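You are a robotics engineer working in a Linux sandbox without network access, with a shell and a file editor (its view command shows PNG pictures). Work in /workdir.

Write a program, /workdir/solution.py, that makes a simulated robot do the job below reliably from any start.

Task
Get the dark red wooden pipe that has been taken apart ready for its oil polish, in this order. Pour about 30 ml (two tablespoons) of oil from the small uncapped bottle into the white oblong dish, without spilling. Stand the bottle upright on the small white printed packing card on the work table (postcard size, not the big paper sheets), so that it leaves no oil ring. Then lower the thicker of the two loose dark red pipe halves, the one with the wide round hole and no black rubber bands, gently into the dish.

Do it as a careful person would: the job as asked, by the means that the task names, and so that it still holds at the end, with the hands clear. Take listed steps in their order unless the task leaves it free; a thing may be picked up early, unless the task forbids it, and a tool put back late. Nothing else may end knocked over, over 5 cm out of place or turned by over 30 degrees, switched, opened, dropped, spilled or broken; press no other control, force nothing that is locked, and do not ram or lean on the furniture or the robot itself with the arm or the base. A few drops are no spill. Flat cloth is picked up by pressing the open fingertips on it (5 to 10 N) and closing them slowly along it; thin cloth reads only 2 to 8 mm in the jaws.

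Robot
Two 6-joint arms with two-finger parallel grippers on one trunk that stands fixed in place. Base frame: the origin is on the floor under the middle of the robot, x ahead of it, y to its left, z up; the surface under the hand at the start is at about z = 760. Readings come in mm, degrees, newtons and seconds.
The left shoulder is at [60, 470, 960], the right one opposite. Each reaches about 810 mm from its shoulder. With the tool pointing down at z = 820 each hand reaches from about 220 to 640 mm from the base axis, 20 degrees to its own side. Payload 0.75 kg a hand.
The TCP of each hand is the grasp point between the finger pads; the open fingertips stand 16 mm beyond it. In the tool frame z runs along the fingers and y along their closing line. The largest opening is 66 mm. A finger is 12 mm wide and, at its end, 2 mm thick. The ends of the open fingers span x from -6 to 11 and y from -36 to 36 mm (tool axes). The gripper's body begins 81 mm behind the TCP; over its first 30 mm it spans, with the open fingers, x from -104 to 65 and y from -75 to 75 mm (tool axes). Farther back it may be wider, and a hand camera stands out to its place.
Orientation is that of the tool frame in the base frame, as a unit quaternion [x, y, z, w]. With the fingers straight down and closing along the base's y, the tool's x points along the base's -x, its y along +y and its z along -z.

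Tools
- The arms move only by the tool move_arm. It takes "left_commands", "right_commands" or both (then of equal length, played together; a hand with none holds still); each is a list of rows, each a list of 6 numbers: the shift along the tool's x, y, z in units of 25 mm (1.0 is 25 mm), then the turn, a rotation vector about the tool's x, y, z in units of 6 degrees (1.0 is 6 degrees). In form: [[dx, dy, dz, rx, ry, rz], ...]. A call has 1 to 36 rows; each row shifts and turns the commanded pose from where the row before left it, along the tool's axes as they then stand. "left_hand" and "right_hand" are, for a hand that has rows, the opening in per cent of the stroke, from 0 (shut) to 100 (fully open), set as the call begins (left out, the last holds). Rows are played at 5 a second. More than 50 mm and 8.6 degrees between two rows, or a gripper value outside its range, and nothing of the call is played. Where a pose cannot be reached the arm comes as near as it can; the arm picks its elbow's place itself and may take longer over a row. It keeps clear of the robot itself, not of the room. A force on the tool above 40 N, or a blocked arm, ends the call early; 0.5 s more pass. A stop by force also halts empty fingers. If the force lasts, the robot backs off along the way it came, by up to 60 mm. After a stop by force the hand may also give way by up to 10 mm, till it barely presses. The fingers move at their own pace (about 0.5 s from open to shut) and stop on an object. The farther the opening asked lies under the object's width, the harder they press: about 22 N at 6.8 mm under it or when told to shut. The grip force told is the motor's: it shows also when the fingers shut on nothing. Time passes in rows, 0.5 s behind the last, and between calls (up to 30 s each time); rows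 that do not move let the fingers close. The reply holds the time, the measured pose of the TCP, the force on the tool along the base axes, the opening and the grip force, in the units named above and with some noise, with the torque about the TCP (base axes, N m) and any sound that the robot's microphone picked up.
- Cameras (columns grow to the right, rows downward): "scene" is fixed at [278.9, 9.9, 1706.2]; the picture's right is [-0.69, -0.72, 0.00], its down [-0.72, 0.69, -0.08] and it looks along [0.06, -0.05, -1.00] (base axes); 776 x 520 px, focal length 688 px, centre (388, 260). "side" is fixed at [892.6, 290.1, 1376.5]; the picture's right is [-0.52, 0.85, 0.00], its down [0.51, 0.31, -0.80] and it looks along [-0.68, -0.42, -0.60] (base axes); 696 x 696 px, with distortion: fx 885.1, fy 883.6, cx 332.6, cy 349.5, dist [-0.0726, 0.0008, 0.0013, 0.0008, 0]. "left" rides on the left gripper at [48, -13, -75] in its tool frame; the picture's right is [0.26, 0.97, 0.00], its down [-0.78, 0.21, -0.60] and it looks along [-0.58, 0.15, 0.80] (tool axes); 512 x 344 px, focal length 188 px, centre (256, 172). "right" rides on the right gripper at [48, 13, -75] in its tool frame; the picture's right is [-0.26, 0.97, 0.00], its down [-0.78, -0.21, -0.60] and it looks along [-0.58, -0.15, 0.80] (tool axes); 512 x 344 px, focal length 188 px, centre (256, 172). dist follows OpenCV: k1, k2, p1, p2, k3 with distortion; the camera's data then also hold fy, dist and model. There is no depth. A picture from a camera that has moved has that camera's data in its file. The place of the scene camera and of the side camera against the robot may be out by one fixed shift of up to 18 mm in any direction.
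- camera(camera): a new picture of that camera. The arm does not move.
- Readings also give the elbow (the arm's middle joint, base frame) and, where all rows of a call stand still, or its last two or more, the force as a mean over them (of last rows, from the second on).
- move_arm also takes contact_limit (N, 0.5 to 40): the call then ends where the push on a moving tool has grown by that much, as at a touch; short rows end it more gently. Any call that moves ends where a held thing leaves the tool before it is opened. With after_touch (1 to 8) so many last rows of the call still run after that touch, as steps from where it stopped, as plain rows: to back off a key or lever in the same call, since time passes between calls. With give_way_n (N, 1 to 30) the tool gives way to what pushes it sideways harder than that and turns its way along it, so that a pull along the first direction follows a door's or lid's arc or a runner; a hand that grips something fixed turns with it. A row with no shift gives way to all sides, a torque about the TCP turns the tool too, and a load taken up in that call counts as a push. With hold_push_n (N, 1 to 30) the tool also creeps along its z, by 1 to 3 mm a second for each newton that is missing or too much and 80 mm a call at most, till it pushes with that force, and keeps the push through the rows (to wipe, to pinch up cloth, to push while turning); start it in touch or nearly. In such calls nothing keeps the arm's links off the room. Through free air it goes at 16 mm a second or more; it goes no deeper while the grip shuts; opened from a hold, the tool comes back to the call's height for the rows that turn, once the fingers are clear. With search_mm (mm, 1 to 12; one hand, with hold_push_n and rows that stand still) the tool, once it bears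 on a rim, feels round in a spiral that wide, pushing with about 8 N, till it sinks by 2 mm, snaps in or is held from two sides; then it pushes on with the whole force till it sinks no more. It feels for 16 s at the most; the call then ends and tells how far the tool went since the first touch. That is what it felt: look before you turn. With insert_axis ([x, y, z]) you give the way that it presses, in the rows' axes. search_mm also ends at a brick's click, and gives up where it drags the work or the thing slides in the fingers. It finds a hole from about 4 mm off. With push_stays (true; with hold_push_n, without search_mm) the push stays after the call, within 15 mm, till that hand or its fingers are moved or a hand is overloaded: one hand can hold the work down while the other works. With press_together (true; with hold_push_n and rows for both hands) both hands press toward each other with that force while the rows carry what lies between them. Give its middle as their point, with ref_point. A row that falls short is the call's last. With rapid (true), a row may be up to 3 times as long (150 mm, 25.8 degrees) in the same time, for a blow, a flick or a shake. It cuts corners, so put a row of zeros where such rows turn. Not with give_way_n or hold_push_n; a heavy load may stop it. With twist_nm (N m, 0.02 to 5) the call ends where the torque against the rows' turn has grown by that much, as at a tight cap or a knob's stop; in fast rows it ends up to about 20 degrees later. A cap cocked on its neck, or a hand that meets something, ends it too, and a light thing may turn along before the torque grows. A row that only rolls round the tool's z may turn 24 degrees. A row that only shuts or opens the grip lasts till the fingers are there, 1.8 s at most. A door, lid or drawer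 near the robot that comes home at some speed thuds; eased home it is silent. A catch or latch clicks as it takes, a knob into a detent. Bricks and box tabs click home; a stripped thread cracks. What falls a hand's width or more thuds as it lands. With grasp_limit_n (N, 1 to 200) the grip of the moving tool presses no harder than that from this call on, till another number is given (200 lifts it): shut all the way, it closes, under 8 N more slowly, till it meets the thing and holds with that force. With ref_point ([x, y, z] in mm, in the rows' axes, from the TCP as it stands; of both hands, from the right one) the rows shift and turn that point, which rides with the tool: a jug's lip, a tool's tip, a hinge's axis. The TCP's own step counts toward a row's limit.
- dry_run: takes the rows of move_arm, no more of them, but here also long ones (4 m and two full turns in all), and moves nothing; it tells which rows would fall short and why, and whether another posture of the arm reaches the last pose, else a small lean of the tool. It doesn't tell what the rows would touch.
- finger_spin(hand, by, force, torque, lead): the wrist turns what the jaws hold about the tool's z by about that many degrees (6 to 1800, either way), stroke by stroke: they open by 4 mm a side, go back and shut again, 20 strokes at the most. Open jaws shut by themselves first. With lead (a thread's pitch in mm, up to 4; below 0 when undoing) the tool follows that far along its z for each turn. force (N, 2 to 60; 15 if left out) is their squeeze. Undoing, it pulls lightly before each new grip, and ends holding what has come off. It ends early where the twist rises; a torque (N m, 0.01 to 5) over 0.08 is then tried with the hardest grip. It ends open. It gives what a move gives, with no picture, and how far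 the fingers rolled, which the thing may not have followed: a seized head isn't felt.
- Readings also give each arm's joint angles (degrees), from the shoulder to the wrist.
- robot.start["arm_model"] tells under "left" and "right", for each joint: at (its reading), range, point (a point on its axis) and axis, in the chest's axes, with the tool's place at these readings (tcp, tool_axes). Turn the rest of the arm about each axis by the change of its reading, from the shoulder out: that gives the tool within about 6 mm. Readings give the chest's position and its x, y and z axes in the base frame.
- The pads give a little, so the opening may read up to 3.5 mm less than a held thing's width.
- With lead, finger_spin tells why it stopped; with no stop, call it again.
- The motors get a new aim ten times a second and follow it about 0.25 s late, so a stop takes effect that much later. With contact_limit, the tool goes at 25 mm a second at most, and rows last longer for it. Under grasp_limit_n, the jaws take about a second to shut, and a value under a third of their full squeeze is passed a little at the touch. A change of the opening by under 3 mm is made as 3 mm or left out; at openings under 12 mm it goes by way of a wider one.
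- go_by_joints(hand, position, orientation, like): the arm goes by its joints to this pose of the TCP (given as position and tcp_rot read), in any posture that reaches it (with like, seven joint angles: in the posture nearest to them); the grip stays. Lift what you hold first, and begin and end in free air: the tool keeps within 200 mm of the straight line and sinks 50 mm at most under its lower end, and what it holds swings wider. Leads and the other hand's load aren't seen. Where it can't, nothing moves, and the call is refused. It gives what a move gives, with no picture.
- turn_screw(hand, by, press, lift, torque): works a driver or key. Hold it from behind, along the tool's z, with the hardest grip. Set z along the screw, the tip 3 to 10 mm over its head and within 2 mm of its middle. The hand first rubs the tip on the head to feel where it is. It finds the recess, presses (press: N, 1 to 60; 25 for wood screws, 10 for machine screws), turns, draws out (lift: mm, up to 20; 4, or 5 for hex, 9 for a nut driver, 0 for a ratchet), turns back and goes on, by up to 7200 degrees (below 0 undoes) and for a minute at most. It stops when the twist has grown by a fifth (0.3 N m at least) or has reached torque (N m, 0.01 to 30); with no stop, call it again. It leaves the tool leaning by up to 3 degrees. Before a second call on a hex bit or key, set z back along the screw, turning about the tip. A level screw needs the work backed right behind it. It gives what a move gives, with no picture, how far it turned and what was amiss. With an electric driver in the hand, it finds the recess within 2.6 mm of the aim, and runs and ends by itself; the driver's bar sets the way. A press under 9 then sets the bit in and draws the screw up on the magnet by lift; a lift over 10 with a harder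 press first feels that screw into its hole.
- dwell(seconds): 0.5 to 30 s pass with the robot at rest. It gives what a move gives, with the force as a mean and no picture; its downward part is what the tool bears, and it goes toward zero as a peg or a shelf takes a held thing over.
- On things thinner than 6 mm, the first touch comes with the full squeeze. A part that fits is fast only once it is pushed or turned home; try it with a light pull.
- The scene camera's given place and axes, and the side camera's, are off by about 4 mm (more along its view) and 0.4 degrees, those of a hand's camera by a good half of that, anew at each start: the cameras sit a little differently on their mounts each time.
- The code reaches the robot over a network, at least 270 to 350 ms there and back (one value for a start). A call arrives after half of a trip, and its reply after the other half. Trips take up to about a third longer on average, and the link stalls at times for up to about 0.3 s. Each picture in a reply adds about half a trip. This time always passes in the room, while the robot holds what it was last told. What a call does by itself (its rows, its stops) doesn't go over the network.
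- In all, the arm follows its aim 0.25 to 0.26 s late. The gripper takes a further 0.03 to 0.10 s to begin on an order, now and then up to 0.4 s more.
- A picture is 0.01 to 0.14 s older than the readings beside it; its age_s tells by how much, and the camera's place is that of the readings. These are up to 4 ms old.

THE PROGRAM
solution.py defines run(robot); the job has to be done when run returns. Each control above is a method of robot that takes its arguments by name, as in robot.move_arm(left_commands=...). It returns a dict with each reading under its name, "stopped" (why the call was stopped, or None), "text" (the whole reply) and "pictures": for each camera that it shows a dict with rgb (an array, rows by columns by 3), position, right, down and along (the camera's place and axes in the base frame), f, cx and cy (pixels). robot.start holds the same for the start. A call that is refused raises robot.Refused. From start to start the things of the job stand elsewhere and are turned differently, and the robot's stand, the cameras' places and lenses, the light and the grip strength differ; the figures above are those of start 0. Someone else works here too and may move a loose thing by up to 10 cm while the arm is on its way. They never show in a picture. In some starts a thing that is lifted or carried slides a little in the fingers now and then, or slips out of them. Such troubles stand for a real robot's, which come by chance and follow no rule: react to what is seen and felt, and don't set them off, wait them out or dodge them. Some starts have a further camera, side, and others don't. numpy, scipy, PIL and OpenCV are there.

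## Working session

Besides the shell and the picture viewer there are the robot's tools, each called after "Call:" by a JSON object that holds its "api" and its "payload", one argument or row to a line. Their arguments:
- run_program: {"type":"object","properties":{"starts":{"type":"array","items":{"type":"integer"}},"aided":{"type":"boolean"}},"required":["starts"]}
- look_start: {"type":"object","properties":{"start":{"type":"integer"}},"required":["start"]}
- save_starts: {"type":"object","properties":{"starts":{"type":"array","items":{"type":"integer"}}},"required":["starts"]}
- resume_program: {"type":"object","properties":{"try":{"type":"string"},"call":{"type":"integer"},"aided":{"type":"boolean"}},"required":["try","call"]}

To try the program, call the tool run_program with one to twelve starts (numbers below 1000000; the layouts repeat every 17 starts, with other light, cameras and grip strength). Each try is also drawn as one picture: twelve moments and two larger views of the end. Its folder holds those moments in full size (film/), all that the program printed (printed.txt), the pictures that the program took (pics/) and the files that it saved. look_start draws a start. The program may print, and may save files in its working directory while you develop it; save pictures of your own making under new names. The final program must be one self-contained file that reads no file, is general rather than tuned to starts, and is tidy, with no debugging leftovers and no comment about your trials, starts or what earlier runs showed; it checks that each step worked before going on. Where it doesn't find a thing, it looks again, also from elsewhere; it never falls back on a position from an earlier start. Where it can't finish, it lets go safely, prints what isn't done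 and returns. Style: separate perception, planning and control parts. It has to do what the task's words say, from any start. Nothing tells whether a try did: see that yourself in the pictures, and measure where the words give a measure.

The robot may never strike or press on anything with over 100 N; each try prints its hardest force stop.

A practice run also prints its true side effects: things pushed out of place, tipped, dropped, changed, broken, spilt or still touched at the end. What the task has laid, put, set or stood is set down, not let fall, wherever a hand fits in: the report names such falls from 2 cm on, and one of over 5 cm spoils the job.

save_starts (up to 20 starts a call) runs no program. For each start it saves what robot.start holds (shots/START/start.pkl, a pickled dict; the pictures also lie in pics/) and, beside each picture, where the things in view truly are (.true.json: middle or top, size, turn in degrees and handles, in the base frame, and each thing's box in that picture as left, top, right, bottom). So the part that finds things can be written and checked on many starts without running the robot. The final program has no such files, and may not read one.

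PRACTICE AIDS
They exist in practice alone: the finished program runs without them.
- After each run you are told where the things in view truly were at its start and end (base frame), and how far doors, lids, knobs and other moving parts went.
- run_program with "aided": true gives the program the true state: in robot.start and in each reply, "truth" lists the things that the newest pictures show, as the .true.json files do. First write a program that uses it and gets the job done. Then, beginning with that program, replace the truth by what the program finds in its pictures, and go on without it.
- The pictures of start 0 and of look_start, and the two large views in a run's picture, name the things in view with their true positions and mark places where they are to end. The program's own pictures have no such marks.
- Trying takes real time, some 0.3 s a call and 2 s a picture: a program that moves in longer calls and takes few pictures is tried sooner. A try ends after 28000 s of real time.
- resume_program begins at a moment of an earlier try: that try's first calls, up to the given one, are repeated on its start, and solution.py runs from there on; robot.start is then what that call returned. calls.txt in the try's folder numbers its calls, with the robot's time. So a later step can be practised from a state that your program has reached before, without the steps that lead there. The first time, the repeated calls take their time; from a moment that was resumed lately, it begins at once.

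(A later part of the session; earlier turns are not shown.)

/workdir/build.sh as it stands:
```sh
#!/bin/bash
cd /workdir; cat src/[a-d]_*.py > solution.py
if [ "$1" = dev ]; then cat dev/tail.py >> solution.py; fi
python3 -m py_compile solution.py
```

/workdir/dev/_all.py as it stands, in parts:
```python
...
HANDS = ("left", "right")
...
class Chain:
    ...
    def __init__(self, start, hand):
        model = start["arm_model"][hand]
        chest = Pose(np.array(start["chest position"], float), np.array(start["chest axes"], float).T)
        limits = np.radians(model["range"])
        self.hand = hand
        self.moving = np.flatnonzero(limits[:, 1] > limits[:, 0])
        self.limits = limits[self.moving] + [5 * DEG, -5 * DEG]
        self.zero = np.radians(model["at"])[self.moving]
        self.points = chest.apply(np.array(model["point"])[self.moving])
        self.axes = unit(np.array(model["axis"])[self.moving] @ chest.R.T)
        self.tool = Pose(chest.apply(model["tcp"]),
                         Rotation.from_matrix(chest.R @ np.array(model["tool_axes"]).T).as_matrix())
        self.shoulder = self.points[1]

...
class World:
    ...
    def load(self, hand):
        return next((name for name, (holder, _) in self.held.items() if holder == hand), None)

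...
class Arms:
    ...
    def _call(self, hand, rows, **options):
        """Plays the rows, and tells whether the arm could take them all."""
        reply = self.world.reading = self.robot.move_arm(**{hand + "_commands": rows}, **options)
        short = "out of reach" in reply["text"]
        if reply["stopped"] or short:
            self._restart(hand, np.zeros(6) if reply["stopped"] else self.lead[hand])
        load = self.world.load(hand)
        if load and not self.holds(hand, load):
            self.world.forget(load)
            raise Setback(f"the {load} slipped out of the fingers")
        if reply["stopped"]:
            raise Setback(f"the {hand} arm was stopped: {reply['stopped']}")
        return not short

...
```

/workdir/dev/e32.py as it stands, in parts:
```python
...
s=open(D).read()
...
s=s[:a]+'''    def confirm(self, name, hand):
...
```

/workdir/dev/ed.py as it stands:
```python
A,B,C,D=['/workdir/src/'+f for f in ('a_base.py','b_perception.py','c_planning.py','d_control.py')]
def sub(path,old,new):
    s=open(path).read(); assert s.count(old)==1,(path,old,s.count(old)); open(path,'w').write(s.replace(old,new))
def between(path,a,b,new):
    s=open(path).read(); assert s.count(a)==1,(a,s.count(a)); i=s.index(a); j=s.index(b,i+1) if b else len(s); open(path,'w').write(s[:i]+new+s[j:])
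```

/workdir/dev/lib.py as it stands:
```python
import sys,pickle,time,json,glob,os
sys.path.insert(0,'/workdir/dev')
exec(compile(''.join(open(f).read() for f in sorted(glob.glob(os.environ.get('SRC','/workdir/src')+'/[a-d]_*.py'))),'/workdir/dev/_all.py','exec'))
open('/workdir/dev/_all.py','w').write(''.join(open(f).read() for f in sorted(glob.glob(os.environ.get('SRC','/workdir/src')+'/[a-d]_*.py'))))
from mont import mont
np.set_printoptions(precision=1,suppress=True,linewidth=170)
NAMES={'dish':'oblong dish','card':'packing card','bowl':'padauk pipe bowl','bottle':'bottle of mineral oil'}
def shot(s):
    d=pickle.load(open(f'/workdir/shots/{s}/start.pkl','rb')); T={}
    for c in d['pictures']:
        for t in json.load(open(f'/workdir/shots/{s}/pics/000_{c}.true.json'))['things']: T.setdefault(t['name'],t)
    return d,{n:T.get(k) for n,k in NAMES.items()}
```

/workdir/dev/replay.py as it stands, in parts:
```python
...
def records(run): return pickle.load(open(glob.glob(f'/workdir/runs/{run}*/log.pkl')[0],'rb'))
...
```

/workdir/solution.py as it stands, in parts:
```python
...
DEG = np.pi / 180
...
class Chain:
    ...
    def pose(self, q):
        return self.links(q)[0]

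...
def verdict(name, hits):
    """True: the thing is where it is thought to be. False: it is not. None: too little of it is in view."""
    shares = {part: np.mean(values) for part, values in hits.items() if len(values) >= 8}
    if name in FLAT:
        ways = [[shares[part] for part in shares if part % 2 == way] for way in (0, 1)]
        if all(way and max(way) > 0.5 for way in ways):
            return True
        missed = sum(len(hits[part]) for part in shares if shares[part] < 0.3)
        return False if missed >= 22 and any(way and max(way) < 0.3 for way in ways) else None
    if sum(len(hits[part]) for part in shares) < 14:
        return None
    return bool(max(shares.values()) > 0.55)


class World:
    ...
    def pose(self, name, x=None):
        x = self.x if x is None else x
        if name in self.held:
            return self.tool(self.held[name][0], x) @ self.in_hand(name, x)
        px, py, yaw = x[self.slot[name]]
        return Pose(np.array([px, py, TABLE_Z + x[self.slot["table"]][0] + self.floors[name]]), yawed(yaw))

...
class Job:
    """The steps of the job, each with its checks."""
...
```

```bash
cd /workdir/dev; cat > e61.py <<'EOF'
from ed import *
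sub(B,'''    if sum(len(hits[part]) for part in shares) < 14:
        return None
    return bool(max(shares.values()) > 0.55)
''','''    count = sum(len(hits[part]) for part in shares)
    if count >= 14 and max(shares.values()) > 0.55:
        return True
    return False if count >= 22 else None
''')
EOF
python3 e61.py
cat > inject.py <<'EOF'


# ---- dev: false beliefs
_done=set(); _rng=[None]
def _shove(job,name,key):
    if key in _done: return
    _done.add(key); w=job.world
    if _rng[0] is None: _rng[0]=np.random.default_rng(int(job.robot.start['pictures']['scene']['rgb'].astype(np.int64).sum()))
    r=_rng[0]
    for _ in range(200):
        d=r.choice([16,25,40,60,95]); a=r.uniform(0,2*np.pi); s=np.array([d*np.cos(a),d*np.sin(a),0]); p=w.pose(name).p+s
        far=all(np.linalg.norm(p[:2]-w.pose(o).p[:2])>{'dish':135,'card':110}.get(o if o=='dish' else name,75) for o in w.floors if o!=name and not {o,name}=={'card','bottle'})
        if far and 250<p[0]<500: break
    else: s=np.array([-16.,0,0])
    s[2]=r.uniform(-15,15)*DEG
    w.x[w.slot[name]]+=s; print('SHOVE',key,s[:2].round(),round(s[2]/DEG))
_pick=Job.pick
def pick(s,name,grip):
    _shove(s,name,name); _pick(s,name,grip)
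    if name=='bowl': _shove(s,'dish','dish2')
Job.pick=pick
_gauge=Job.gauge
def gauge(s,c):
    r=_gauge(s,c)
    if not s.tipped: _shove(s,'dish','dish1')
    return r
Job.gauge=gauge
_sb=Job.stand_bottle
def sb(s): _shove(s,'card','card'); _sb(s)
Job.stand_bottle=sb
EOF
cd ..; ./build.sh dev; cat dev/inject.py >> solution.py; python3 -m py_compile solution.py
```

```text
(no output)
```

Call:
{"api": "run_program", "payload": {
  "starts": [272,273,274,277,281,285]
}}

```text
start 272: the program ran to its end; ended at 365 s after 189 calls; force stops 0; side effects: none; picture: runs/025_start272/film.png
truly, at the start (base frame, mm): bottle of mineral oil middle [369.0, -146.0, 821.0], turned -111.0 degrees; oblong dish middle [494.0, 74.0, 768.0], turned 97.0 degrees; packing card middle [477.0, -131.0, 761.0], turned -72.0 degrees; padauk pipe bowl middle [360.0, 40.0, 777.0], turned -90.0 degrees; blue polishing cloth middle [445.0, 46.0, 772.0], its own corners [[476.0, 28.0, 767.0], [462.0, 75.0, 770.0], [417.0, 62.0, 764.0], [427.0, 15.0, 767.0]], 95% lying open; padauk pipe stem middle [468.0, 106.0, 775.0], turned -90.0 degrees; pat of beeswax middle [497.0, 157.0, 768.0], turned 59.0 degrees; lid middle [540.0, -300.0, 767.0], turned -90.0 degrees
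truly, at the end (base frame, mm): bottle of mineral oil middle [478.0, -131.0, 823.0], turned -118.0 degrees; oblong dish middle [494.0, 74.0, 768.0], turned 97.0 degrees; packing card middle [477.0, -131.0, 761.0], turned -72.0 degrees; padauk pipe bowl middle [508.0, 10.0, 782.0], turned -39.0 degrees; lid middle [540.0, -300.0, 767.0], turned -90.0 degrees; pat of beeswax middle [497.0, 157.0, 768.0], turned 59.0 degrees; padauk pipe stem middle [468.0, 106.0, 775.0], turned -90.0 degrees
SHOVE bottle [40.  0.] 8
Trying again, as the bottle is not seen where it was.
SHOVE dish1 [-8. 14.] -7
Trying again, as the dish is not seen where it was.
The dish holds about 31 ml of oil.
SHOVE card [-11.  23.] -3
Trying again, as the card is not seen where it was.
SHOVE bowl [-33. -89.] -7
Trying again, as the bowl is not seen where it was.
SHOVE dish2 [-12.  22.] 5
Trying again, as the dish is not seen where it was.
The job is done.

start 273: the program ran to its end; ended at 373 s after 194 calls; force stops 0; side effects: none; picture: runs/025_start273/film.png
truly, at the start (base frame, mm): bottle of mineral oil middle [348.0, -78.0, 821.0], turned -72.0 degrees; oblong dish middle [402.0, 112.0, 768.0], turned -90.0 degrees; packing card middle [455.0, -76.0, 761.0], turned 2.0 degrees; padauk pipe bowl middle [310.0, 90.0, 777.0], turned -90.0 degrees; pat of beeswax middle [389.0, 30.0, 768.0], turned -128.0 degrees; lid middle [490.0, -250.0, 767.0], turned -90.0 degrees; padauk pipe stem middle [424.0, 77.0, 775.0], turned 83.0 degrees; blue polishing cloth middle [454.0, 134.0, 772.0], its own corners [[425.0, 155.0, 767.0], [434.0, 107.0, 770.0], [480.0, 115.0, 764.0], [475.0, 163.0, 767.0]], 93% lying open
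truly, at the end (base frame, mm): bottle of mineral oil middle [456.0, -75.0, 823.0], turned -82.0 degrees; oblong dish middle [402.0, 112.0, 768.0], turned -90.0 degrees; packing card middle [455.0, -76.0, 761.0], turned 3.0 degrees; padauk pipe bowl middle [402.0, 179.0, 782.0], turned 150.0 degrees; lid middle [490.0, -250.0, 767.0], turned -90.0 degrees; blue polishing cloth middle [454.0, 134.0, 771.0], its own corners [[425.0, 155.0, 766.0], [435.0, 107.0, 766.0], [478.0, 115.0, 763.0], [474.0, 163.0, 766.0]], 90% lying open; bloodwood pipe stem middle [629.0, 237.0, 794.0], turned -27.0 degrees; padauk pipe stem middle [424.0, 77.0, 775.0], turned 83.0 degrees; bloodwood pipe bowl middle [629.0, 237.0, 778.0], turned -27.0 degrees; bar of buffing compound middle [670.0, -390.0, 771.0], turned -76.0 degrees
truly, parts that move: switch of the buffer turns from -12 (shut) to 12 (open) degrees: -12 at the start, -12 to -12 on the way, -12 at the end
SHOVE bottle [89. 34.] -4
Trying again, as the bottle is not seen where it was.
SHOVE dish1 [58. 14.] -12
Trying again, as the dish is not seen where it was.
The dish holds about 30 ml of oil.
SHOVE card [25.  0.] -12
Trying again, as the card is not seen where it was.
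SHOVE bowl [-38. -14.] -4
Trying again, as the bowl is not seen where it was.
SHOVE dish2 [  5. -15.] 6
Trying again, as the dish is not seen where it was.
The job is done.

start 274: the program ran to its end; ended at 365 s after 195 calls; force stops 0; side effects: none; picture: runs/025_start274/film.png
truly, at the start (base frame, mm): bottle of mineral oil middle [396.0, -61.0, 821.0], turned 159.0 degrees; oblong dish middle [435.0, 110.0, 768.0], turned -90.0 degrees; packing card middle [479.0, -111.0, 761.0], turned -84.0 degrees; padauk pipe bowl middle [303.0, 154.0, 777.0], turned 161.0 degrees; pat of beeswax middle [422.0, 28.0, 768.0], turned -127.0 degrees; padauk pipe stem middle [457.0, 76.0, 775.0], turned 84.0 degrees; lid middle [490.0, -250.0, 767.0], turned -90.0 degrees; blue polishing cloth middle [487.0, 132.0, 772.0], its own corners [[458.0, 153.0, 767.0], [467.0, 105.0, 770.0], [513.0, 113.0, 764.0], [508.0, 161.0, 767.0]], 94% lying open; bloodwood pipe stem middle [629.0, 237.0, 794.0], turned -27.0 degrees; paper towel middle [665.0, 35.0, 760.0], its own corners [[525.0, 285.0, 761.0], [525.0, -215.0, 762.0], [805.0, -215.0, 763.0], [805.0, 285.0, 760.0]], 100% lying open; bloodwood pipe bowl middle [629.0, 237.0, 778.0], turned -27.0 degrees; rubber ring middle [643.0, 246.0, 785.0]; lid middle [685.0, -275.0, 780.0], turned -78.0 degrees; walnut pipe stem middle [691.0, 213.0, 795.0], turned -35.0 degrees
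truly, at the end (base frame, mm): bottle of mineral oil middle [477.0, -112.0, 823.0], turned 151.0 degrees; oblong dish middle [435.0, 110.0, 768.0], turned -90.0 degrees; packing card middle [479.0, -111.0, 761.0], turned -83.0 degrees; padauk pipe bowl middle [430.0, 176.0, 782.0], turned 135.0 degrees; lid middle [490.0, -250.0, 767.0], turned -90.0 degrees; blue polishing cloth middle [487.0, 132.0, 771.0], its own corners [[458.0, 153.0, 766.0], [468.0, 105.0, 766.0], [511.0, 113.0, 763.0], [507.0, 161.0, 767.0]], 91% lying open; bloodwood pipe stem middle [629.0, 237.0, 794.0], turned -27.0 degrees; rubber ring middle [643.0, 246.0, 785.0]; bloodwood pipe bowl middle [629.0, 237.0, 778.0], turned -27.0 degrees; bar of buffing compound middle [670.0, -390.0, 771.0], turned -76.0 degrees; padauk pipe stem middle [457.0, 76.0, 775.0], turned 84.0 degrees
SHOVE bottle [56. 20.] -2
Trying again, as the bottle is not seen where it was.
SHOVE dish1 [ 6. 15.] -9
Trying again, as the dish is not seen where it was.
The dish holds about 30 ml of oil.
SHOVE card [ -6. -40.] -10
Trying again, as the card is not seen where it was.
SHOVE bowl [-23.  -9.] 2
Trying again, as the bowl is not seen where it was.
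SHOVE dish2 [25.  1.] 6
Trying again, as the dish is not seen where it was.
The job is done.

start 277: the program ran to its end; ended at 384 s after 186 calls; force stops 0; side effects: none; picture: runs/025_start277/film.png
truly, at the start (base frame, mm): bottle of mineral oil middle [345.0, -150.0, 821.0], turned -90.0 degrees; oblong dish middle [435.0, 60.0, 768.0], turned -90.0 degrees; packing card middle [465.0, -160.0, 761.0], turned -90.0 degrees; padauk pipe bowl middle [310.0, 40.0, 777.0], turned -90.0 degrees; padauk pipe stem middle [457.0, 25.0, 775.0], turned 84.0 degrees; pat of beeswax middle [422.0, -22.0, 768.0], turned -127.0 degrees; blue polishing cloth middle [487.0, 82.0, 772.0], its own corners [[458.0, 103.0, 767.0], [467.0, 55.0, 770.0], [513.0, 63.0, 764.0], [508.0, 111.0, 767.0]], 94% lying open; lid middle [490.0, -300.0, 767.0], turned -90.0 degrees; bloodwood pipe stem middle [629.0, 187.0, 794.0], turned -27.0 degrees; rubber ring middle [630.0, 170.0, 785.0]
truly, at the end (base frame, mm): bottle of mineral oil middle [461.0, -161.0, 823.0], turned -106.0 degrees; oblong dish middle [435.0, 60.0, 768.0], turned -90.0 degrees; packing card middle [465.0, -160.0, 761.0], turned -90.0 degrees; padauk pipe bowl middle [435.0, 127.0, 782.0], turned 150.0 degrees; lid middle [490.0, -300.0, 767.0], turned -90.0 degrees; bloodwood pipe stem middle [629.0, 187.0, 794.0], turned -27.0 degrees; bar of buffing compound middle [670.0, -440.0, 771.0], turned -76.0 degrees; blue polishing cloth middle [487.0, 82.0, 771.0], its own corners [[458.0, 103.0, 766.0], [468.0, 55.0, 766.0], [511.0, 63.0, 763.0], [507.0, 111.0, 767.0]], 91% lying open; lid middle [685.0, -325.0, 780.0], turned -78.0 degrees
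SHOVE bottle [ 10. -59.] -10
Trying again, as the bottle is not seen where it was.
SHOVE dish1 [ 42. -43.] -6
Trying again, as the dish is not seen where it was.
The dish holds about 29 ml of oil.
SHOVE card [-56. -21.] 11
Trying again, as the card is not seen where it was.
SHOVE bowl [-12.  22.] 14
Trying again, as the bowl is not seen where it was.
SHOVE dish2 [-17. -36.] 13
Trying again, as the dish is not seen where it was.
The job is done.

start 281: the program ran to its end; ended at 103 s after 30 calls; force stops 0; side effects: none; picture: runs/025_start281/film.png
truly, at the start (base frame, mm): bottle of mineral oil middle [390.0, -193.0, 821.0], turned -19.0 degrees; oblong dish middle [418.0, 43.0, 768.0], turned 102.0 degrees; packing card middle [465.0, -160.0, 761.0], turned -90.0 degrees; padauk pipe bowl middle [310.0, 40.0, 777.0], turned -90.0 degrees; padauk pipe stem middle [389.0, 72.0, 775.0], turned -84.0 degrees; pat of beeswax middle [413.0, 125.0, 768.0], turned 65.0 degrees; lid middle [490.0, -300.0, 767.0], turned -90.0 degrees; blue polishing cloth middle [372.0, 10.0, 772.0], its own corners [[405.0, -4.0, 767.0], [386.0, 41.0, 770.0], [343.0, 24.0, 764.0], [357.0, -23.0, 767.0]], 94% lying open; lid middle [685.0, -325.0, 780.0], turned -78.0 degrees; bloodwood pipe stem middle [629.0, 187.0, 794.0], turned -27.0 degrees; rubber ring middle [630.0, 170.0, 785.0]; tin of paste wax middle [685.0, -325.0, 770.0], turned -78.0 degrees; bloodwood pipe bowl middle [629.0, 187.0, 778.0], turned -27.0 degrees; bar of buffing compound middle [670.0, -440.0, 771.0], turned -76.0 degrees; walnut pipe stem middle [691.0, 163.0, 795.0], turned -35.0 degrees; paper towel middle [665.0, -15.0, 760.0], its own corners [[525.0, 235.0, 761.0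], [525.0, -265.0, 762.0], [805.0, -265.0, 763.0], [805.0, 235.0, 760.0]], 100% lying open
truly, at the end (base frame, mm): bottle of mineral oil middle [390.0, -193.0, 821.0], turned -19.0 degrees; oblong dish middle [418.0, 43.0, 768.0], turned 102.0 degrees; packing card middle [465.0, -160.0, 761.0], turned -90.0 degrees; padauk pipe bowl middle [310.0, 40.0, 777.0], turned -90.0 degrees; lid middle [490.0, -300.0, 767.0], turned -90.0 degrees; pat of beeswax middle [413.0, 125.0, 768.0], turned 65.0 degrees; bar of buffing compound middle [670.0, -440.0, 771.0], turned -76.0 degrees; lid middle [685.0, -325.0, 780.0], turned -78.0 degrees; padauk pipe stem middle [389.0, 72.0, 775.0], turned -84.0 degrees
SHOVE bottle [-66. -68.] 13
Trying again, as the bottle is not seen where it was.
Stopped, as the right arm cannot follow its path. Not done: pour the oil; stand the bottle on the card; lower the pipe bowl into the dish.

start 285: the program ran to its end; ended at 347 s after 190 calls; force stops 0; side effects: none; picture: runs/025_start285/film.png
truly, at the start (base frame, mm): bottle of mineral oil middle [363.0, -163.0, 821.0], turned -30.0 degrees; oblong dish middle [435.0, 10.0, 768.0], turned -90.0 degrees; packing card middle [454.0, -179.0, 761.0], turned -90.0 degrees; padauk pipe bowl middle [324.0, 54.0, 777.0], turned 151.0 degrees; blue polishing cloth middle [487.0, 32.0, 772.0], its own corners [[458.0, 53.0, 767.0], [467.0, 5.0, 770.0], [513.0, 13.0, 764.0], [508.0, 61.0, 767.0]], 94% lying open; pat of beeswax middle [422.0, -72.0, 768.0], turned -127.0 degrees; padauk pipe stem middle [457.0, -25.0, 775.0], turned 84.0 degrees; lid middle [490.0, -350.0, 767.0], turned -90.0 degrees; bloodwood pipe stem middle [629.0, 137.0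, 794.0], turned -27.0 degrees; bloodwood pipe bowl middle [629.0, 137.0, 778.0], turned -27.0 degrees; rubber ring middle [643.0, 146.0, 785.0]; walnut pipe stem middle [691.0, 113.0, 795.0], turned -35.0 degrees; paper towel middle [665.0, -65.0, 760.0], its own corners [[525.0, 185.0, 761.0], [525.0, -315.0, 762.0], [805.0, -315.0, 763.0], [805.0, 185.0, 760.0]], 100% lying open; walnut pipe bowl middle [691.0, 113.0, 779.0], turned -35.0 degrees; rubber ring middle [706.0, 120.0, 785.0]; lid middle [685.0, -375.0, 780.0], turned -78.0 degrees
truly, at the end (base frame, mm): bottle of mineral oil middle [454.0, -177.0, 823.0], turned -38.0 degrees; oblong dish middle [435.0, 10.0, 768.0], turned -90.0 degrees; packing card middle [454.0, -179.0, 761.0], turned -90.0 degrees; padauk pipe bowl middle [431.0, 78.0, 782.0], turned 135.0 degrees; lid middle [490.0, -350.0, 767.0], turned -90.0 degrees; lid middle [685.0, -375.0, 780.0], turned -78.0 degrees; pat of beeswax middle [422.0, -72.0, 768.0], turned -127.0 degrees
SHOVE bottle [ 47. -83.] 6
Trying again, as the bottle is not seen where it was.
SHOVE dish1 [21. 14.] 11
Trying again, as the dish is not seen where it was.
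The dish holds about 30 ml of oil.
SHOVE card [-16.   3.] 4
Trying again, as the card is not seen where it was.
SHOVE bowl [-27.  30.] 6
Trying again, as the bowl is not seen where it was.
SHOVE dish2 [-23.  33.] -3
Trying again, as the dish is not seen where it was.
The job is done.
```

```bash
cd /workdir; tail -n +22 runs/025_start281/dbg.txt | cut -c1-220; cat runs/025_start281/calls.txt | cut -c1-200 | tail -12; cd dev; python3 - <<'EOF'
from replay import *
st,rec=records('025_start281')
for i in range(19,30):
    m,k,r=rec[i]
    if m=='move_arm': print(i+1,{kk:(len(v) if isinstance(v,list) else v) for kk,v in k.items()},r['text'][:500].replace('\n',' | '),r['right_joint angles'],'\n')
print(st['arm_model']['right']['range'])
EOF
```

```text
follow: 4 r t=99.2 p=[ 200.6 -509.1  178.7] lack=[ 0.6 -1.1  6.1] 0.7d q=[-15. -72. 163.  -1.  54. -49.] F=[6.5, -2.5, -9.1] w=66.0
follow: 1 r t=102.4 p=[ 339.5 -398.7  293.3] lack=[ 0.5 -0.9  6.7] 0.7d q=[ 14. -13. 105.  -0.  88.   0.] F=[-11.1, -3.3, -7.4] w=66.0
19 40.5 s camera
20 46.9 s move_arm
21 47.2 s camera
22 56.3 s move_arm
23 64.4 s move_arm
24 68.5 s move_arm
25 76.7 s move_arm
26 81.1 s move_arm
27 89.2 s move_arm
28 93.7 s move_arm
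29 99.2 s move_arm
30 102.4 s move_arm
20 {'right_commands': 23} t: 46.9 | left_position: [340.3, 401.7, 1064.0] | left_tcp_rot: [0.149, 0.989, 0.004, 0.008] | left_contact_force: [3.8, -1.8, -1.1] | left_moment: [0.02, -0.12, 0.02] | left_grip_width: 66.0 | left_grip_force: 0.1 | left_joint angles: [14.0, -13.9, 0.0, 104.2, -0.5, 88.9, -3.1] | left_elbow: [45.9, 472.8, 1266.1] | right_position: [267.8, -325.9, 886.7] | right_tcp_rot: [-0.4, 0.76, 0.226, 0.46] | right_contact_force: [2.9, 3.2, 8.8] | right_moment: [-0.39, 0.18, -0.06] | right_grip_width: 66.0 | right_grip_force: 0.0 | rig [1.1, -9.7, 0.0, 171.0, -63.3, -51.6, 17.4] 

22 {'right_commands': 36} t: 56.3 | left_position: [340.1, 402.0, 1064.6] | left_tcp_rot: [0.149, 0.989, 0.004, 0.008] | left_contact_force: [1.7, -0.4, -0.6] | left_moment: [0.01, -0.09, 0.04] | left_grip_width: 66.0 | left_grip_force: 0.1 | left_joint angles: [14.0, -14.0, 0.0, 104.2, -0.5, 88.9, -3.1] | left_elbow: [46.0, 473.9, 1265.9] | right_position: [257.7, -522.4, 842.9] | right_tcp_rot: [-0.305, 0.902, -0.165, 0.256] | right_contact_force: [0.1, -1.3, -1.4] | right_moment: [0.0, 0.21, -0.08] | right_grip_width: 66.0 | right_grip_force: 0. [-15.8, -25.6, 0.0, 172.3, -22.6, -2.3, -30.3] 

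23 {'right_commands': 36} t: 64.4 | left_position: [340.0, 402.0, 1065.0] | left_tcp_rot: [0.149, 0.989, 0.004, 0.008] | left_contact_force: [2.1, -0.4, 0.5] | left_moment: [0.0, -0.04, 0.01] | left_grip_width: 66.0 | left_grip_force: 0.1 | left_joint angles: [14.0, -14.0, 0.0, 104.2, -0.5, 89.0, -3.1] | left_elbow: [45.0, 474.1, 1265.1] | right_position: [308.3, -451.0, 884.2] | right_tcp_rot: [-0.348, 0.817, -0.072, 0.454] | right_contact_force: [-2.5, 0.4, -1.9] | right_moment: [0.17, -0.28, 0.16] | right_grip_width: 66.0 | right_grip_force: 0.0 [-12.8, -21.5, 0.0, 172.2, -46.3, -30.7, -6.4] 

24 {'right_commands': 36} t: 68.5 | left_position: [340.1, 402.1, 1065.2] | left_tcp_rot: [0.149, 0.989, 0.004, 0.008] | left_contact_force: [2.5, -1.2, -0.1] | left_moment: [-0.03, -0.01, 0.04] | left_grip_width: 66.0 | left_grip_force: 0.0 | left_joint angles: [14.0, -14.1, 0.0, 104.2, -0.5, 89.0, -3.1] | left_elbow: [45.0, 474.1, 1265.1] | right_position: [257.4, -524.0, 842.0] | right_tcp_rot: [-0.307, 0.903, -0.167, 0.251] | right_contact_force: [3.4, -3.7, -6.1] | right_moment: [0.03, 0.02, -0.03] | right_grip_width: 66.0 | right_grip_force:  [-15.8, -25.2, 0.0, 172.1, -15.9, -2.0, -37.4] 

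25 {'right_commands': 36} t: 76.7 | left_position: [340.0, 402.1, 1065.5] | left_tcp_rot: [0.149, 0.989, 0.004, 0.009] | left_contact_force: [2.2, -0.7, -0.3] | left_moment: [0.02, -0.03, 0.02] | left_grip_width: 66.0 | left_grip_force: 0.0 | left_joint angles: [14.0, -14.1, 0.0, 104.2, -0.5, 89.0, -3.1] | left_elbow: [45.0, 474.1, 1265.1] | right_position: [305.7, -434.6, 889.2] | right_tcp_rot: [-0.353, 0.812, -0.034, 0.465] | right_contact_force: [2.8, -5.6, -8.7] | right_moment: [0.19, -0.23, 0.2] | right_grip_width: 66.0 | right_grip_force: 0. [-11.9, -22.9, 0.0, 172.0, -53.6, -32.0, 2.4] 

26 {'right_commands': 36} t: 81.1 | left_position: [340.0, 402.1, 1065.6] | left_tcp_rot: [0.149, 0.989, 0.004, 0.009] | left_contact_force: [1.5, -1.2, -0.5] | left_moment: [0.0, -0.01, 0.01] | left_grip_width: 66.0 | left_grip_force: 0.0 | left_joint angles: [14.0, -14.1, 0.0, 104.2, -0.5, 89.0, -3.1] | left_elbow: [45.0, 474.1, 1265.1] | right_position: [256.0, -524.1, 842.5] | right_tcp_rot: [-0.305, 0.905, -0.166, 0.247] | right_contact_force: [2.6, -5.7, -11.9] | right_moment: [0.01, -0.36, 0.0] | right_grip_width: 66.0 | right_grip_force: 0. [-15.6, -25.9, 0.0, 171.9, -14.4, -0.6, -38.5] 

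27 {'right_commands': 36} t: 89.2 | left_position: [339.8, 402.3, 1065.7] | left_tcp_rot: [0.149, 0.989, 0.004, 0.01] | left_contact_force: [2.0, -0.4, -0.1] | left_moment: [-0.03, -0.02, 0.08] | left_grip_width: 66.0 | left_grip_force: 0.0 | left_joint angles: [14.0, -14.2, 0.0, 104.2, -0.5, 89.0, -3.1] | left_elbow: [45.0, 474.1, 1265.1] | right_position: [302.1, -422.9, 887.9] | right_tcp_rot: [-0.361, 0.807, -0.012, 0.468] | right_contact_force: [6.9, -4.0, -8.5] | right_moment: [0.17, -0.23, 0.24] | right_grip_width: 66.0 | right_grip_force: 0 [-10.6, -22.2, 0.0, 172.4, -54.8, -33.8, 3.9] 

28 {'right_commands': 36} t: 93.7 | left_position: [339.8, 402.3, 1065.8] | left_tcp_rot: [0.149, 0.989, 0.004, 0.01] | left_contact_force: [2.2, 0.0, 0.1] | left_moment: [-0.02, 0.0, 0.01] | left_grip_width: 66.0 | left_grip_force: 0.1 | left_joint angles: [14.0, -14.2, 0.0, 104.2, -0.5, 89.0, -3.1] | left_elbow: [45.0, 474.1, 1265.1] | right_position: [260.7, -523.6, 845.7] | right_tcp_rot: [-0.306, 0.898, -0.173, 0.264] | right_contact_force: [9.0, -5.4, -10.7] | right_moment: [-0.07, -0.35, 0.09] | right_grip_width: 66.0 | right_grip_force: 0.0 [-15.5, -25.9, 0.0, 172.4, -10.5, -3.3, -42.5] 

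29 {'right_commands': 23} t: 99.2 | left_position: [339.7, 402.3, 1065.9] | left_tcp_rot: [0.149, 0.989, 0.004, 0.01] | left_contact_force: [1.0, 0.1, -0.1] | left_moment: [0.01, -0.01, 0.03] | left_grip_width: 66.0 | left_grip_force: 0.0 | left_joint angles: [14.0, -14.2, 0.0, 104.2, -0.5, 89.0, -3.1] | left_elbow: [44.0, 474.0, 1264.9] | right_position: [204.5, -509.1, 940.6] | right_tcp_rot: [-0.304, 0.901, -0.174, 0.257] | right_contact_force: [6.5, -2.5, -9.1] | right_moment: [-0.03, -0.37, 0.01] | right_grip_width: 66.0 | right_grip_force: 0. [-14.0, -72.5, 0.0, 163.5, -1.1, 52.9, -51.0] 

30 {'right_commands': 11} t: 102.4 | left_position: [339.7, 402.3, 1065.9] | left_tcp_rot: [0.149, 0.989, 0.004, 0.01] | left_contact_force: [1.3, 0.0, 0.3] | left_moment: [-0.02, 0.01, 0.01] | left_grip_width: 66.0 | left_grip_force: 0.1 | left_joint angles: [14.0, -14.2, 0.0, 104.2, -0.5, 89.0, -3.1] | left_elbow: [44.0, 474.0, 1264.9] | right_position: [343.2, -395.3, 1052.7] | right_tcp_rot: [-0.144, 0.989, -0.003, 0.007] | right_contact_force: [-11.1, -3.3, -7.4] | right_moment: [0.17, -0.36, 0.05] | right_grip_width: 66.0 | right_grip_force:  [15.1, -13.1, 0.0, 105.6, -0.5, 86.7, -1.6] 

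[[-175.0, 175.0], [-104.0, 70.0], [0.0, 0.0], [2.0, 178.0], [-175.0, 175.0], [-105.0, 126.0], [-175.0, 175.0]]
```

```bash
cd /workdir/dev; python3 - <<'EOF'
from replay import *
Q=[];names=[]
for d in sorted(glob.glob('/workdir/runs/01[678]*')+glob.glob('/workdir/runs/02[45]*')):
    if '025_start281' in d or not os.path.exists(d+'/log.pkl'): continue
    st,rec=pickle.load(open(d+'/log.pkl','rb'))
    q=np.array([r[h+'_joint angles'] for m,k,r in rec if m=='move_arm' for h in HANDS])[:,[0,1,3,4,5,6]]
    Q.append(np.r_[q.min(0),q.max(0)]); names.append(d[-12:])
    short=sum('out of reach' in r['text'] for m,k,r in rec if m=='move_arm')
    if short or Q[-1][8]>150: print(d[-12:],Q[-1],short)
Q=np.array(Q); print(Q[:,:6].min(0),Q[:,6:].max(0))
st,rec=records('025_start281')
for i in (21,22): print([l for l in rec[i][2]['text'].split('\n') if not l.startswith(('left_','right_','chest'))])
EOF
```

```text
016_start207 [  13.   -14.3   40.8   -4.6  -43.5 -169.7   54.8   54.8  151.5    3.2   97.6   50. ] 0
016_start208 [  12.4  -34.3   66.9  -86.2  -55.4 -107.7   65.2   52.6  162.6   17.4   89.6  167. ] 0
016_start210 [  13.6  -35.1   65.9  -91.5  -55.2 -101.8   65.4   53.5  163.6   12.3   89.9  170.4] 0
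016_start212 [  12.8  -48.3   50.1  -87.5  -52.8 -167.4   67.5   64.8  169.2    3.6   91.   100.8] 0
016_start213 [  13.8  -20.5   21.8  -29.4  -48.3 -101.1   60.4   67.   158.6    0.9   89.3   43.6] 0
016_start214 [  13.2  -18.9   23.2   -3.6  -35.8 -132.5   55.9   69.3  167.4    4.4   90.7   53.2] 0
016_start216 [  13.3  -37.    61.8  -93.5  -55.4 -101.6   66.4   55.   164.7   20.8   99.9  172.1] 0
016_start217 [ 12.1 -18.7  28.4   0.  -46.9 -29.8  60.5  62.1 157.6   6.1  97.3 111.5] 0
016_start218 [  12.7  -13.6   23.   -35.9  -42.6 -134.6   57.1   70.6  151.6    3.5   94.8   50.5] 0
016_start220 [ 13.6 -34.9  61.7 -40.1 -43.4 -31.8  63.2  58.8 165.1   1.1  99.7  95.9] 0
017_start221 [ 13.7 -16.3  34.2  -4.3 -43.7 -98.4  54.6  60.3 154.2   9.6  89.1  50.3] 0
017_start223 [ 11.6 -36.8  55.4   0.  -28.8 -32.8  61.5  59.2 165.2   5.5  92.   93.9] 0
017_start226 [  12.9  -28.    55.8  -37.9  -48.9 -166.6   62.9   57.7  160.4    3.2   94.    98. ] 0
017_start228 [ 13.4 -16.4  23.8  -6.1 -29.9 -29.9  56.7  65.6 151.2   5.6 100.2 101.2] 0
017_start230 [  13.6  -14.1   29.7   -2.3  -48.2 -102.9   60.2   64.9  158.4    0.9   89.1   61.7] 0
017_start232 [  13.3  -25.2   34.5  -86.2  -53.4 -134.3   66.6   58.8  145.3    3.2   92.5   53.2] 1
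017_start234 [ 12.4 -19.3  36.1  -4.7 -46.9 -42.6  60.4  59.8 157.8   7.3  91.7 112.2] 0
017_start235 [  12.3  -14.4   29.4  -36.8  -41.9 -132.7   57.    63.3  151.4    3.9   90.9   51.8] 0
017_start236 [ 13.5 -18.3  63.1 -39.  -39.6 -94.3  58.6  56.8 148.3   0.9  91.5  53.1] 1
017_start237 [  13.5  -35.3   56.7  -38.3  -43.4 -157.4   63.3   59.   162.9    1.    98.    98.1] 0
018_start238 [ 13.8 -16.1  36.6  -4.  -43.5 -99.1  55.8  62.5 153.8   9.3  89.1  47.6] 0
018_start241 [  13.1  -30.5   45.7  -41.4  -44.3 -155.4   59.1   55.   153.3    2.3   93.5  104.9] 0
018_start242 [  12.   -34.1   66.1  -86.5  -55.8 -164.5   64.9   54.1  164.4    6.6   92.5  102.7] 0
018_start244 [ 13.5 -34.   65.1 -91.4 -55.  -29.9  66.5  54.6 163.9   0.8  90.3 170.6] 0
018_start246 [  12.6  -48.    52.4  -87.8  -53.3 -165.2   67.7   63.8  168.5    3.8   98.    99.8] 0
018_start247 [  13.6  -14.1   29.2   -1.2  -47.8 -104.3   60.    64.8  157.9    0.7   89.1   60.7] 0
018_start250 [ 13.2 -37.1  65.5 -92.9 -55.9 -98.4  66.   54.6 164.3  31.1  99.4 171.9] 0
018_start251 [ 12.1 -18.7  30.8  -0.6 -46.2 -29.8  60.4  61.3 157.8   4.7  95.3 111.3] 0
018_start254 [  13.4  -34.7   63.9  -38.1  -43.7 -169.6   63.1   58.4  163.6    0.9   90.9   94.8] 0
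024_start241 [  13.3  -14.6   45.6  -12.4  -44.5 -169.6   54.7   56.7  153.4    2.2   93.5   51.9] 0
025_start272 [  13.6  -22.7   43.6  -80.8  -43.7 -102.9   58.1   53.3  165.    28.7   91.3   56.9] 0
025_start273 [  11.8  -23.    56.7   -1.8  -37.9 -169.3   72.4   55.5  167.    12.1   93.5   51.7] 0
025_start274 [ 11.4 -36.7  55.6 -12.7 -29.2 -33.7  72.4  60.1 165.1   5.2  91.3 103.4] 1
025_start277 [  -6.2  -47.4   35.   -40.5  -48.6 -168.1   62.3   56.5  169.    79.1  102.4  102.9] 1
025_start285 [ -17.1  -25.9   35.3  -56.4  -45.9 -120.6   70.5   60.   166.    82.    92.7  112.5] 0
[ -17.1  -48.3   20.7  -93.5  -55.9 -169.7] [ 72.4  70.6 169.2  82.  102.4 172.1]
['t: 56.3', "right hand out of reach, approached as far as the arm can: row 36 (row 36: the arm would meet the robot's body; short by 5.0 mm and 1.0 degrees)", "right joints allow a turn about the tool's z of: [0.0, 0.0]"]
['t: 64.4', "right joints allow a turn about the tool's z of: [180.0, -90.0]"]
```

```bash
cd /workdir; for r in 016_start212 016_start214 016_start216 017_start223 018_start246 025_start277 017_start232 017_start236; do echo == $r; grep -n -B1 "q=\[[-0-9. ]* 16[0-9]\. " runs/$r/dbg.txt | cut -c1-150 | head -12; done; cd dev; python3 - <<'EOF'
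from replay import *
for run in '017_start232 017_start236 025_start274 025_start277'.split():
    st,rec=records(run)
    for i,(m,k,r) in enumerate(rec):
        if m=='move_arm' and 'out of reach' in r['text']: 
            h=[h for h in HANDS if h+'_commands' in k][0]
            print(run,i+1,r['t'],[l for l in r['text'].split('\n') if 'out of reach' in l],r[h+'_joint angles'])
EOF
```

```text
== 016_start212
34-watch: [209.4 300.3 923.7]
35:follow: 1 l t=65.0 p=[209.8 301.2 161.4] lack=[-0.5 -1.   2.4] 0.4d q=[ 48. -48. 169.   1.   9.  -1.] F=[7.7, -7.3, 1.5] w=65.9
== 016_start214
177-discover: card scene False [1.9s]
178:follow: 1 r t=275.9 p=[ 344.8 -398.3  157.4] lack=[ 1.2 -0.5  1.1] 1.2d q=[ 13. -19. 167.  -2. -31.   4.] F=[13.5, 0.6, -10.1] w=42.1
== 016_start216
35-watch: [230.4 270.6 928.2]
36:follow: 1 l t=69.7 p=[230.5 271.1 165. ] lack=[-0.1 -0.4  3.2] 0.3d q=[ 49. -36. 164.  -1.   2. -43.] F=[8.7, -9.8, -0.4] w=65.9
== 017_start223
35-watch: [247.5 285.5 923.8]
36:follow: 1 l t=73.9 p=[247.  287.  163.3] lack=[ 0.6 -1.6  0.5] 0.4d q=[ 44. -36. 164.   2.   2.  -2.] F=[9.8, -10.7, -0.1] w=66.0
== 018_start246
37-watch: [207.6 298.9 922.7]
38:follow: 1 l t=70.2 p=[208.6 300.7 160.8] lack=[-1.  -1.7  1.9] 0.4d q=[ 48. -48. 169.   4.  10.  -4.] F=[9.2, -9.0, 1.3] w=66.1
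== 025_start277
19-bottle_grip: right pitch 30 gap 25
20:follow: 1 r t=48.0 p=[ 298.7 -276.3  122. ] lack=[-1.6 -0.9 -1.2] 0.4d q=[ 25.  -4. 164. -34. -42.  13.] F=[2.6, 0.9, 9.4] w=66.0
21-observe: #21 scene bottleX bowl+[305.2  38.1] dish+[431.6  58.1] card+[ 460.8 -163.2] z=760.3
22:follow: 4 r t=68.5 p=[ 245.4 -343.4  191.3] lack=[-1.6  0.1  0.5] 0.6d q=[  -6.  -47.  169.   77.   48. -107.] F=[6.5, 0.3, -4.1] w=66.0
--
56-discover: dish scene False
57:follow: 1 r t=132.6 p=[ 341.6 -396.7  156.4] lack=[ 1.4 -1.8  5.4] 1.0d q=[ 14. -24. 164.  -2. -17.   3.] F=[12.6, 3.0, -5.6] w=42.6
== 017_start232
== 017_start236
017_start232 132 219.9 ["right hand out of reach, approached as far as the arm can: row 5 (row 5: the arm can't take that pose from this posture; short by 3.0 mm and 1.0 degrees)"] [37.5, 1.7, 0.0, 135.7, -7.7, -1.9, 8.3]
017_start236 120 202.2 ["right hand out of reach, approached as far as the arm can: row 4 (row 4: the arm can't take that pose from this posture; short by 8.0 mm and 2.0 degrees)"] [38.8, 7.1, 0.0, 129.6, -8.7, -0.8, 12.0]
025_start274 58 131.4 ["right hand out of reach, approached as far as the arm can: row 24 (row 24: the arm can't take that pose from this posture; short by 13.0 mm and 1.0 degrees)"] [38.3, 18.4, 0.0, 107.6, -12.7, -0.1, 14.5]
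025_start277 56 140.8 ["left hand out of reach, approached as far as the arm can: row 15 (row 15: the arm can't take that pose from this posture; short by 15.0 mm and 4.0 degrees)"] [47.7, -25.6, 0.0, 155.5, 8.5, 1.1, -9.9]
```

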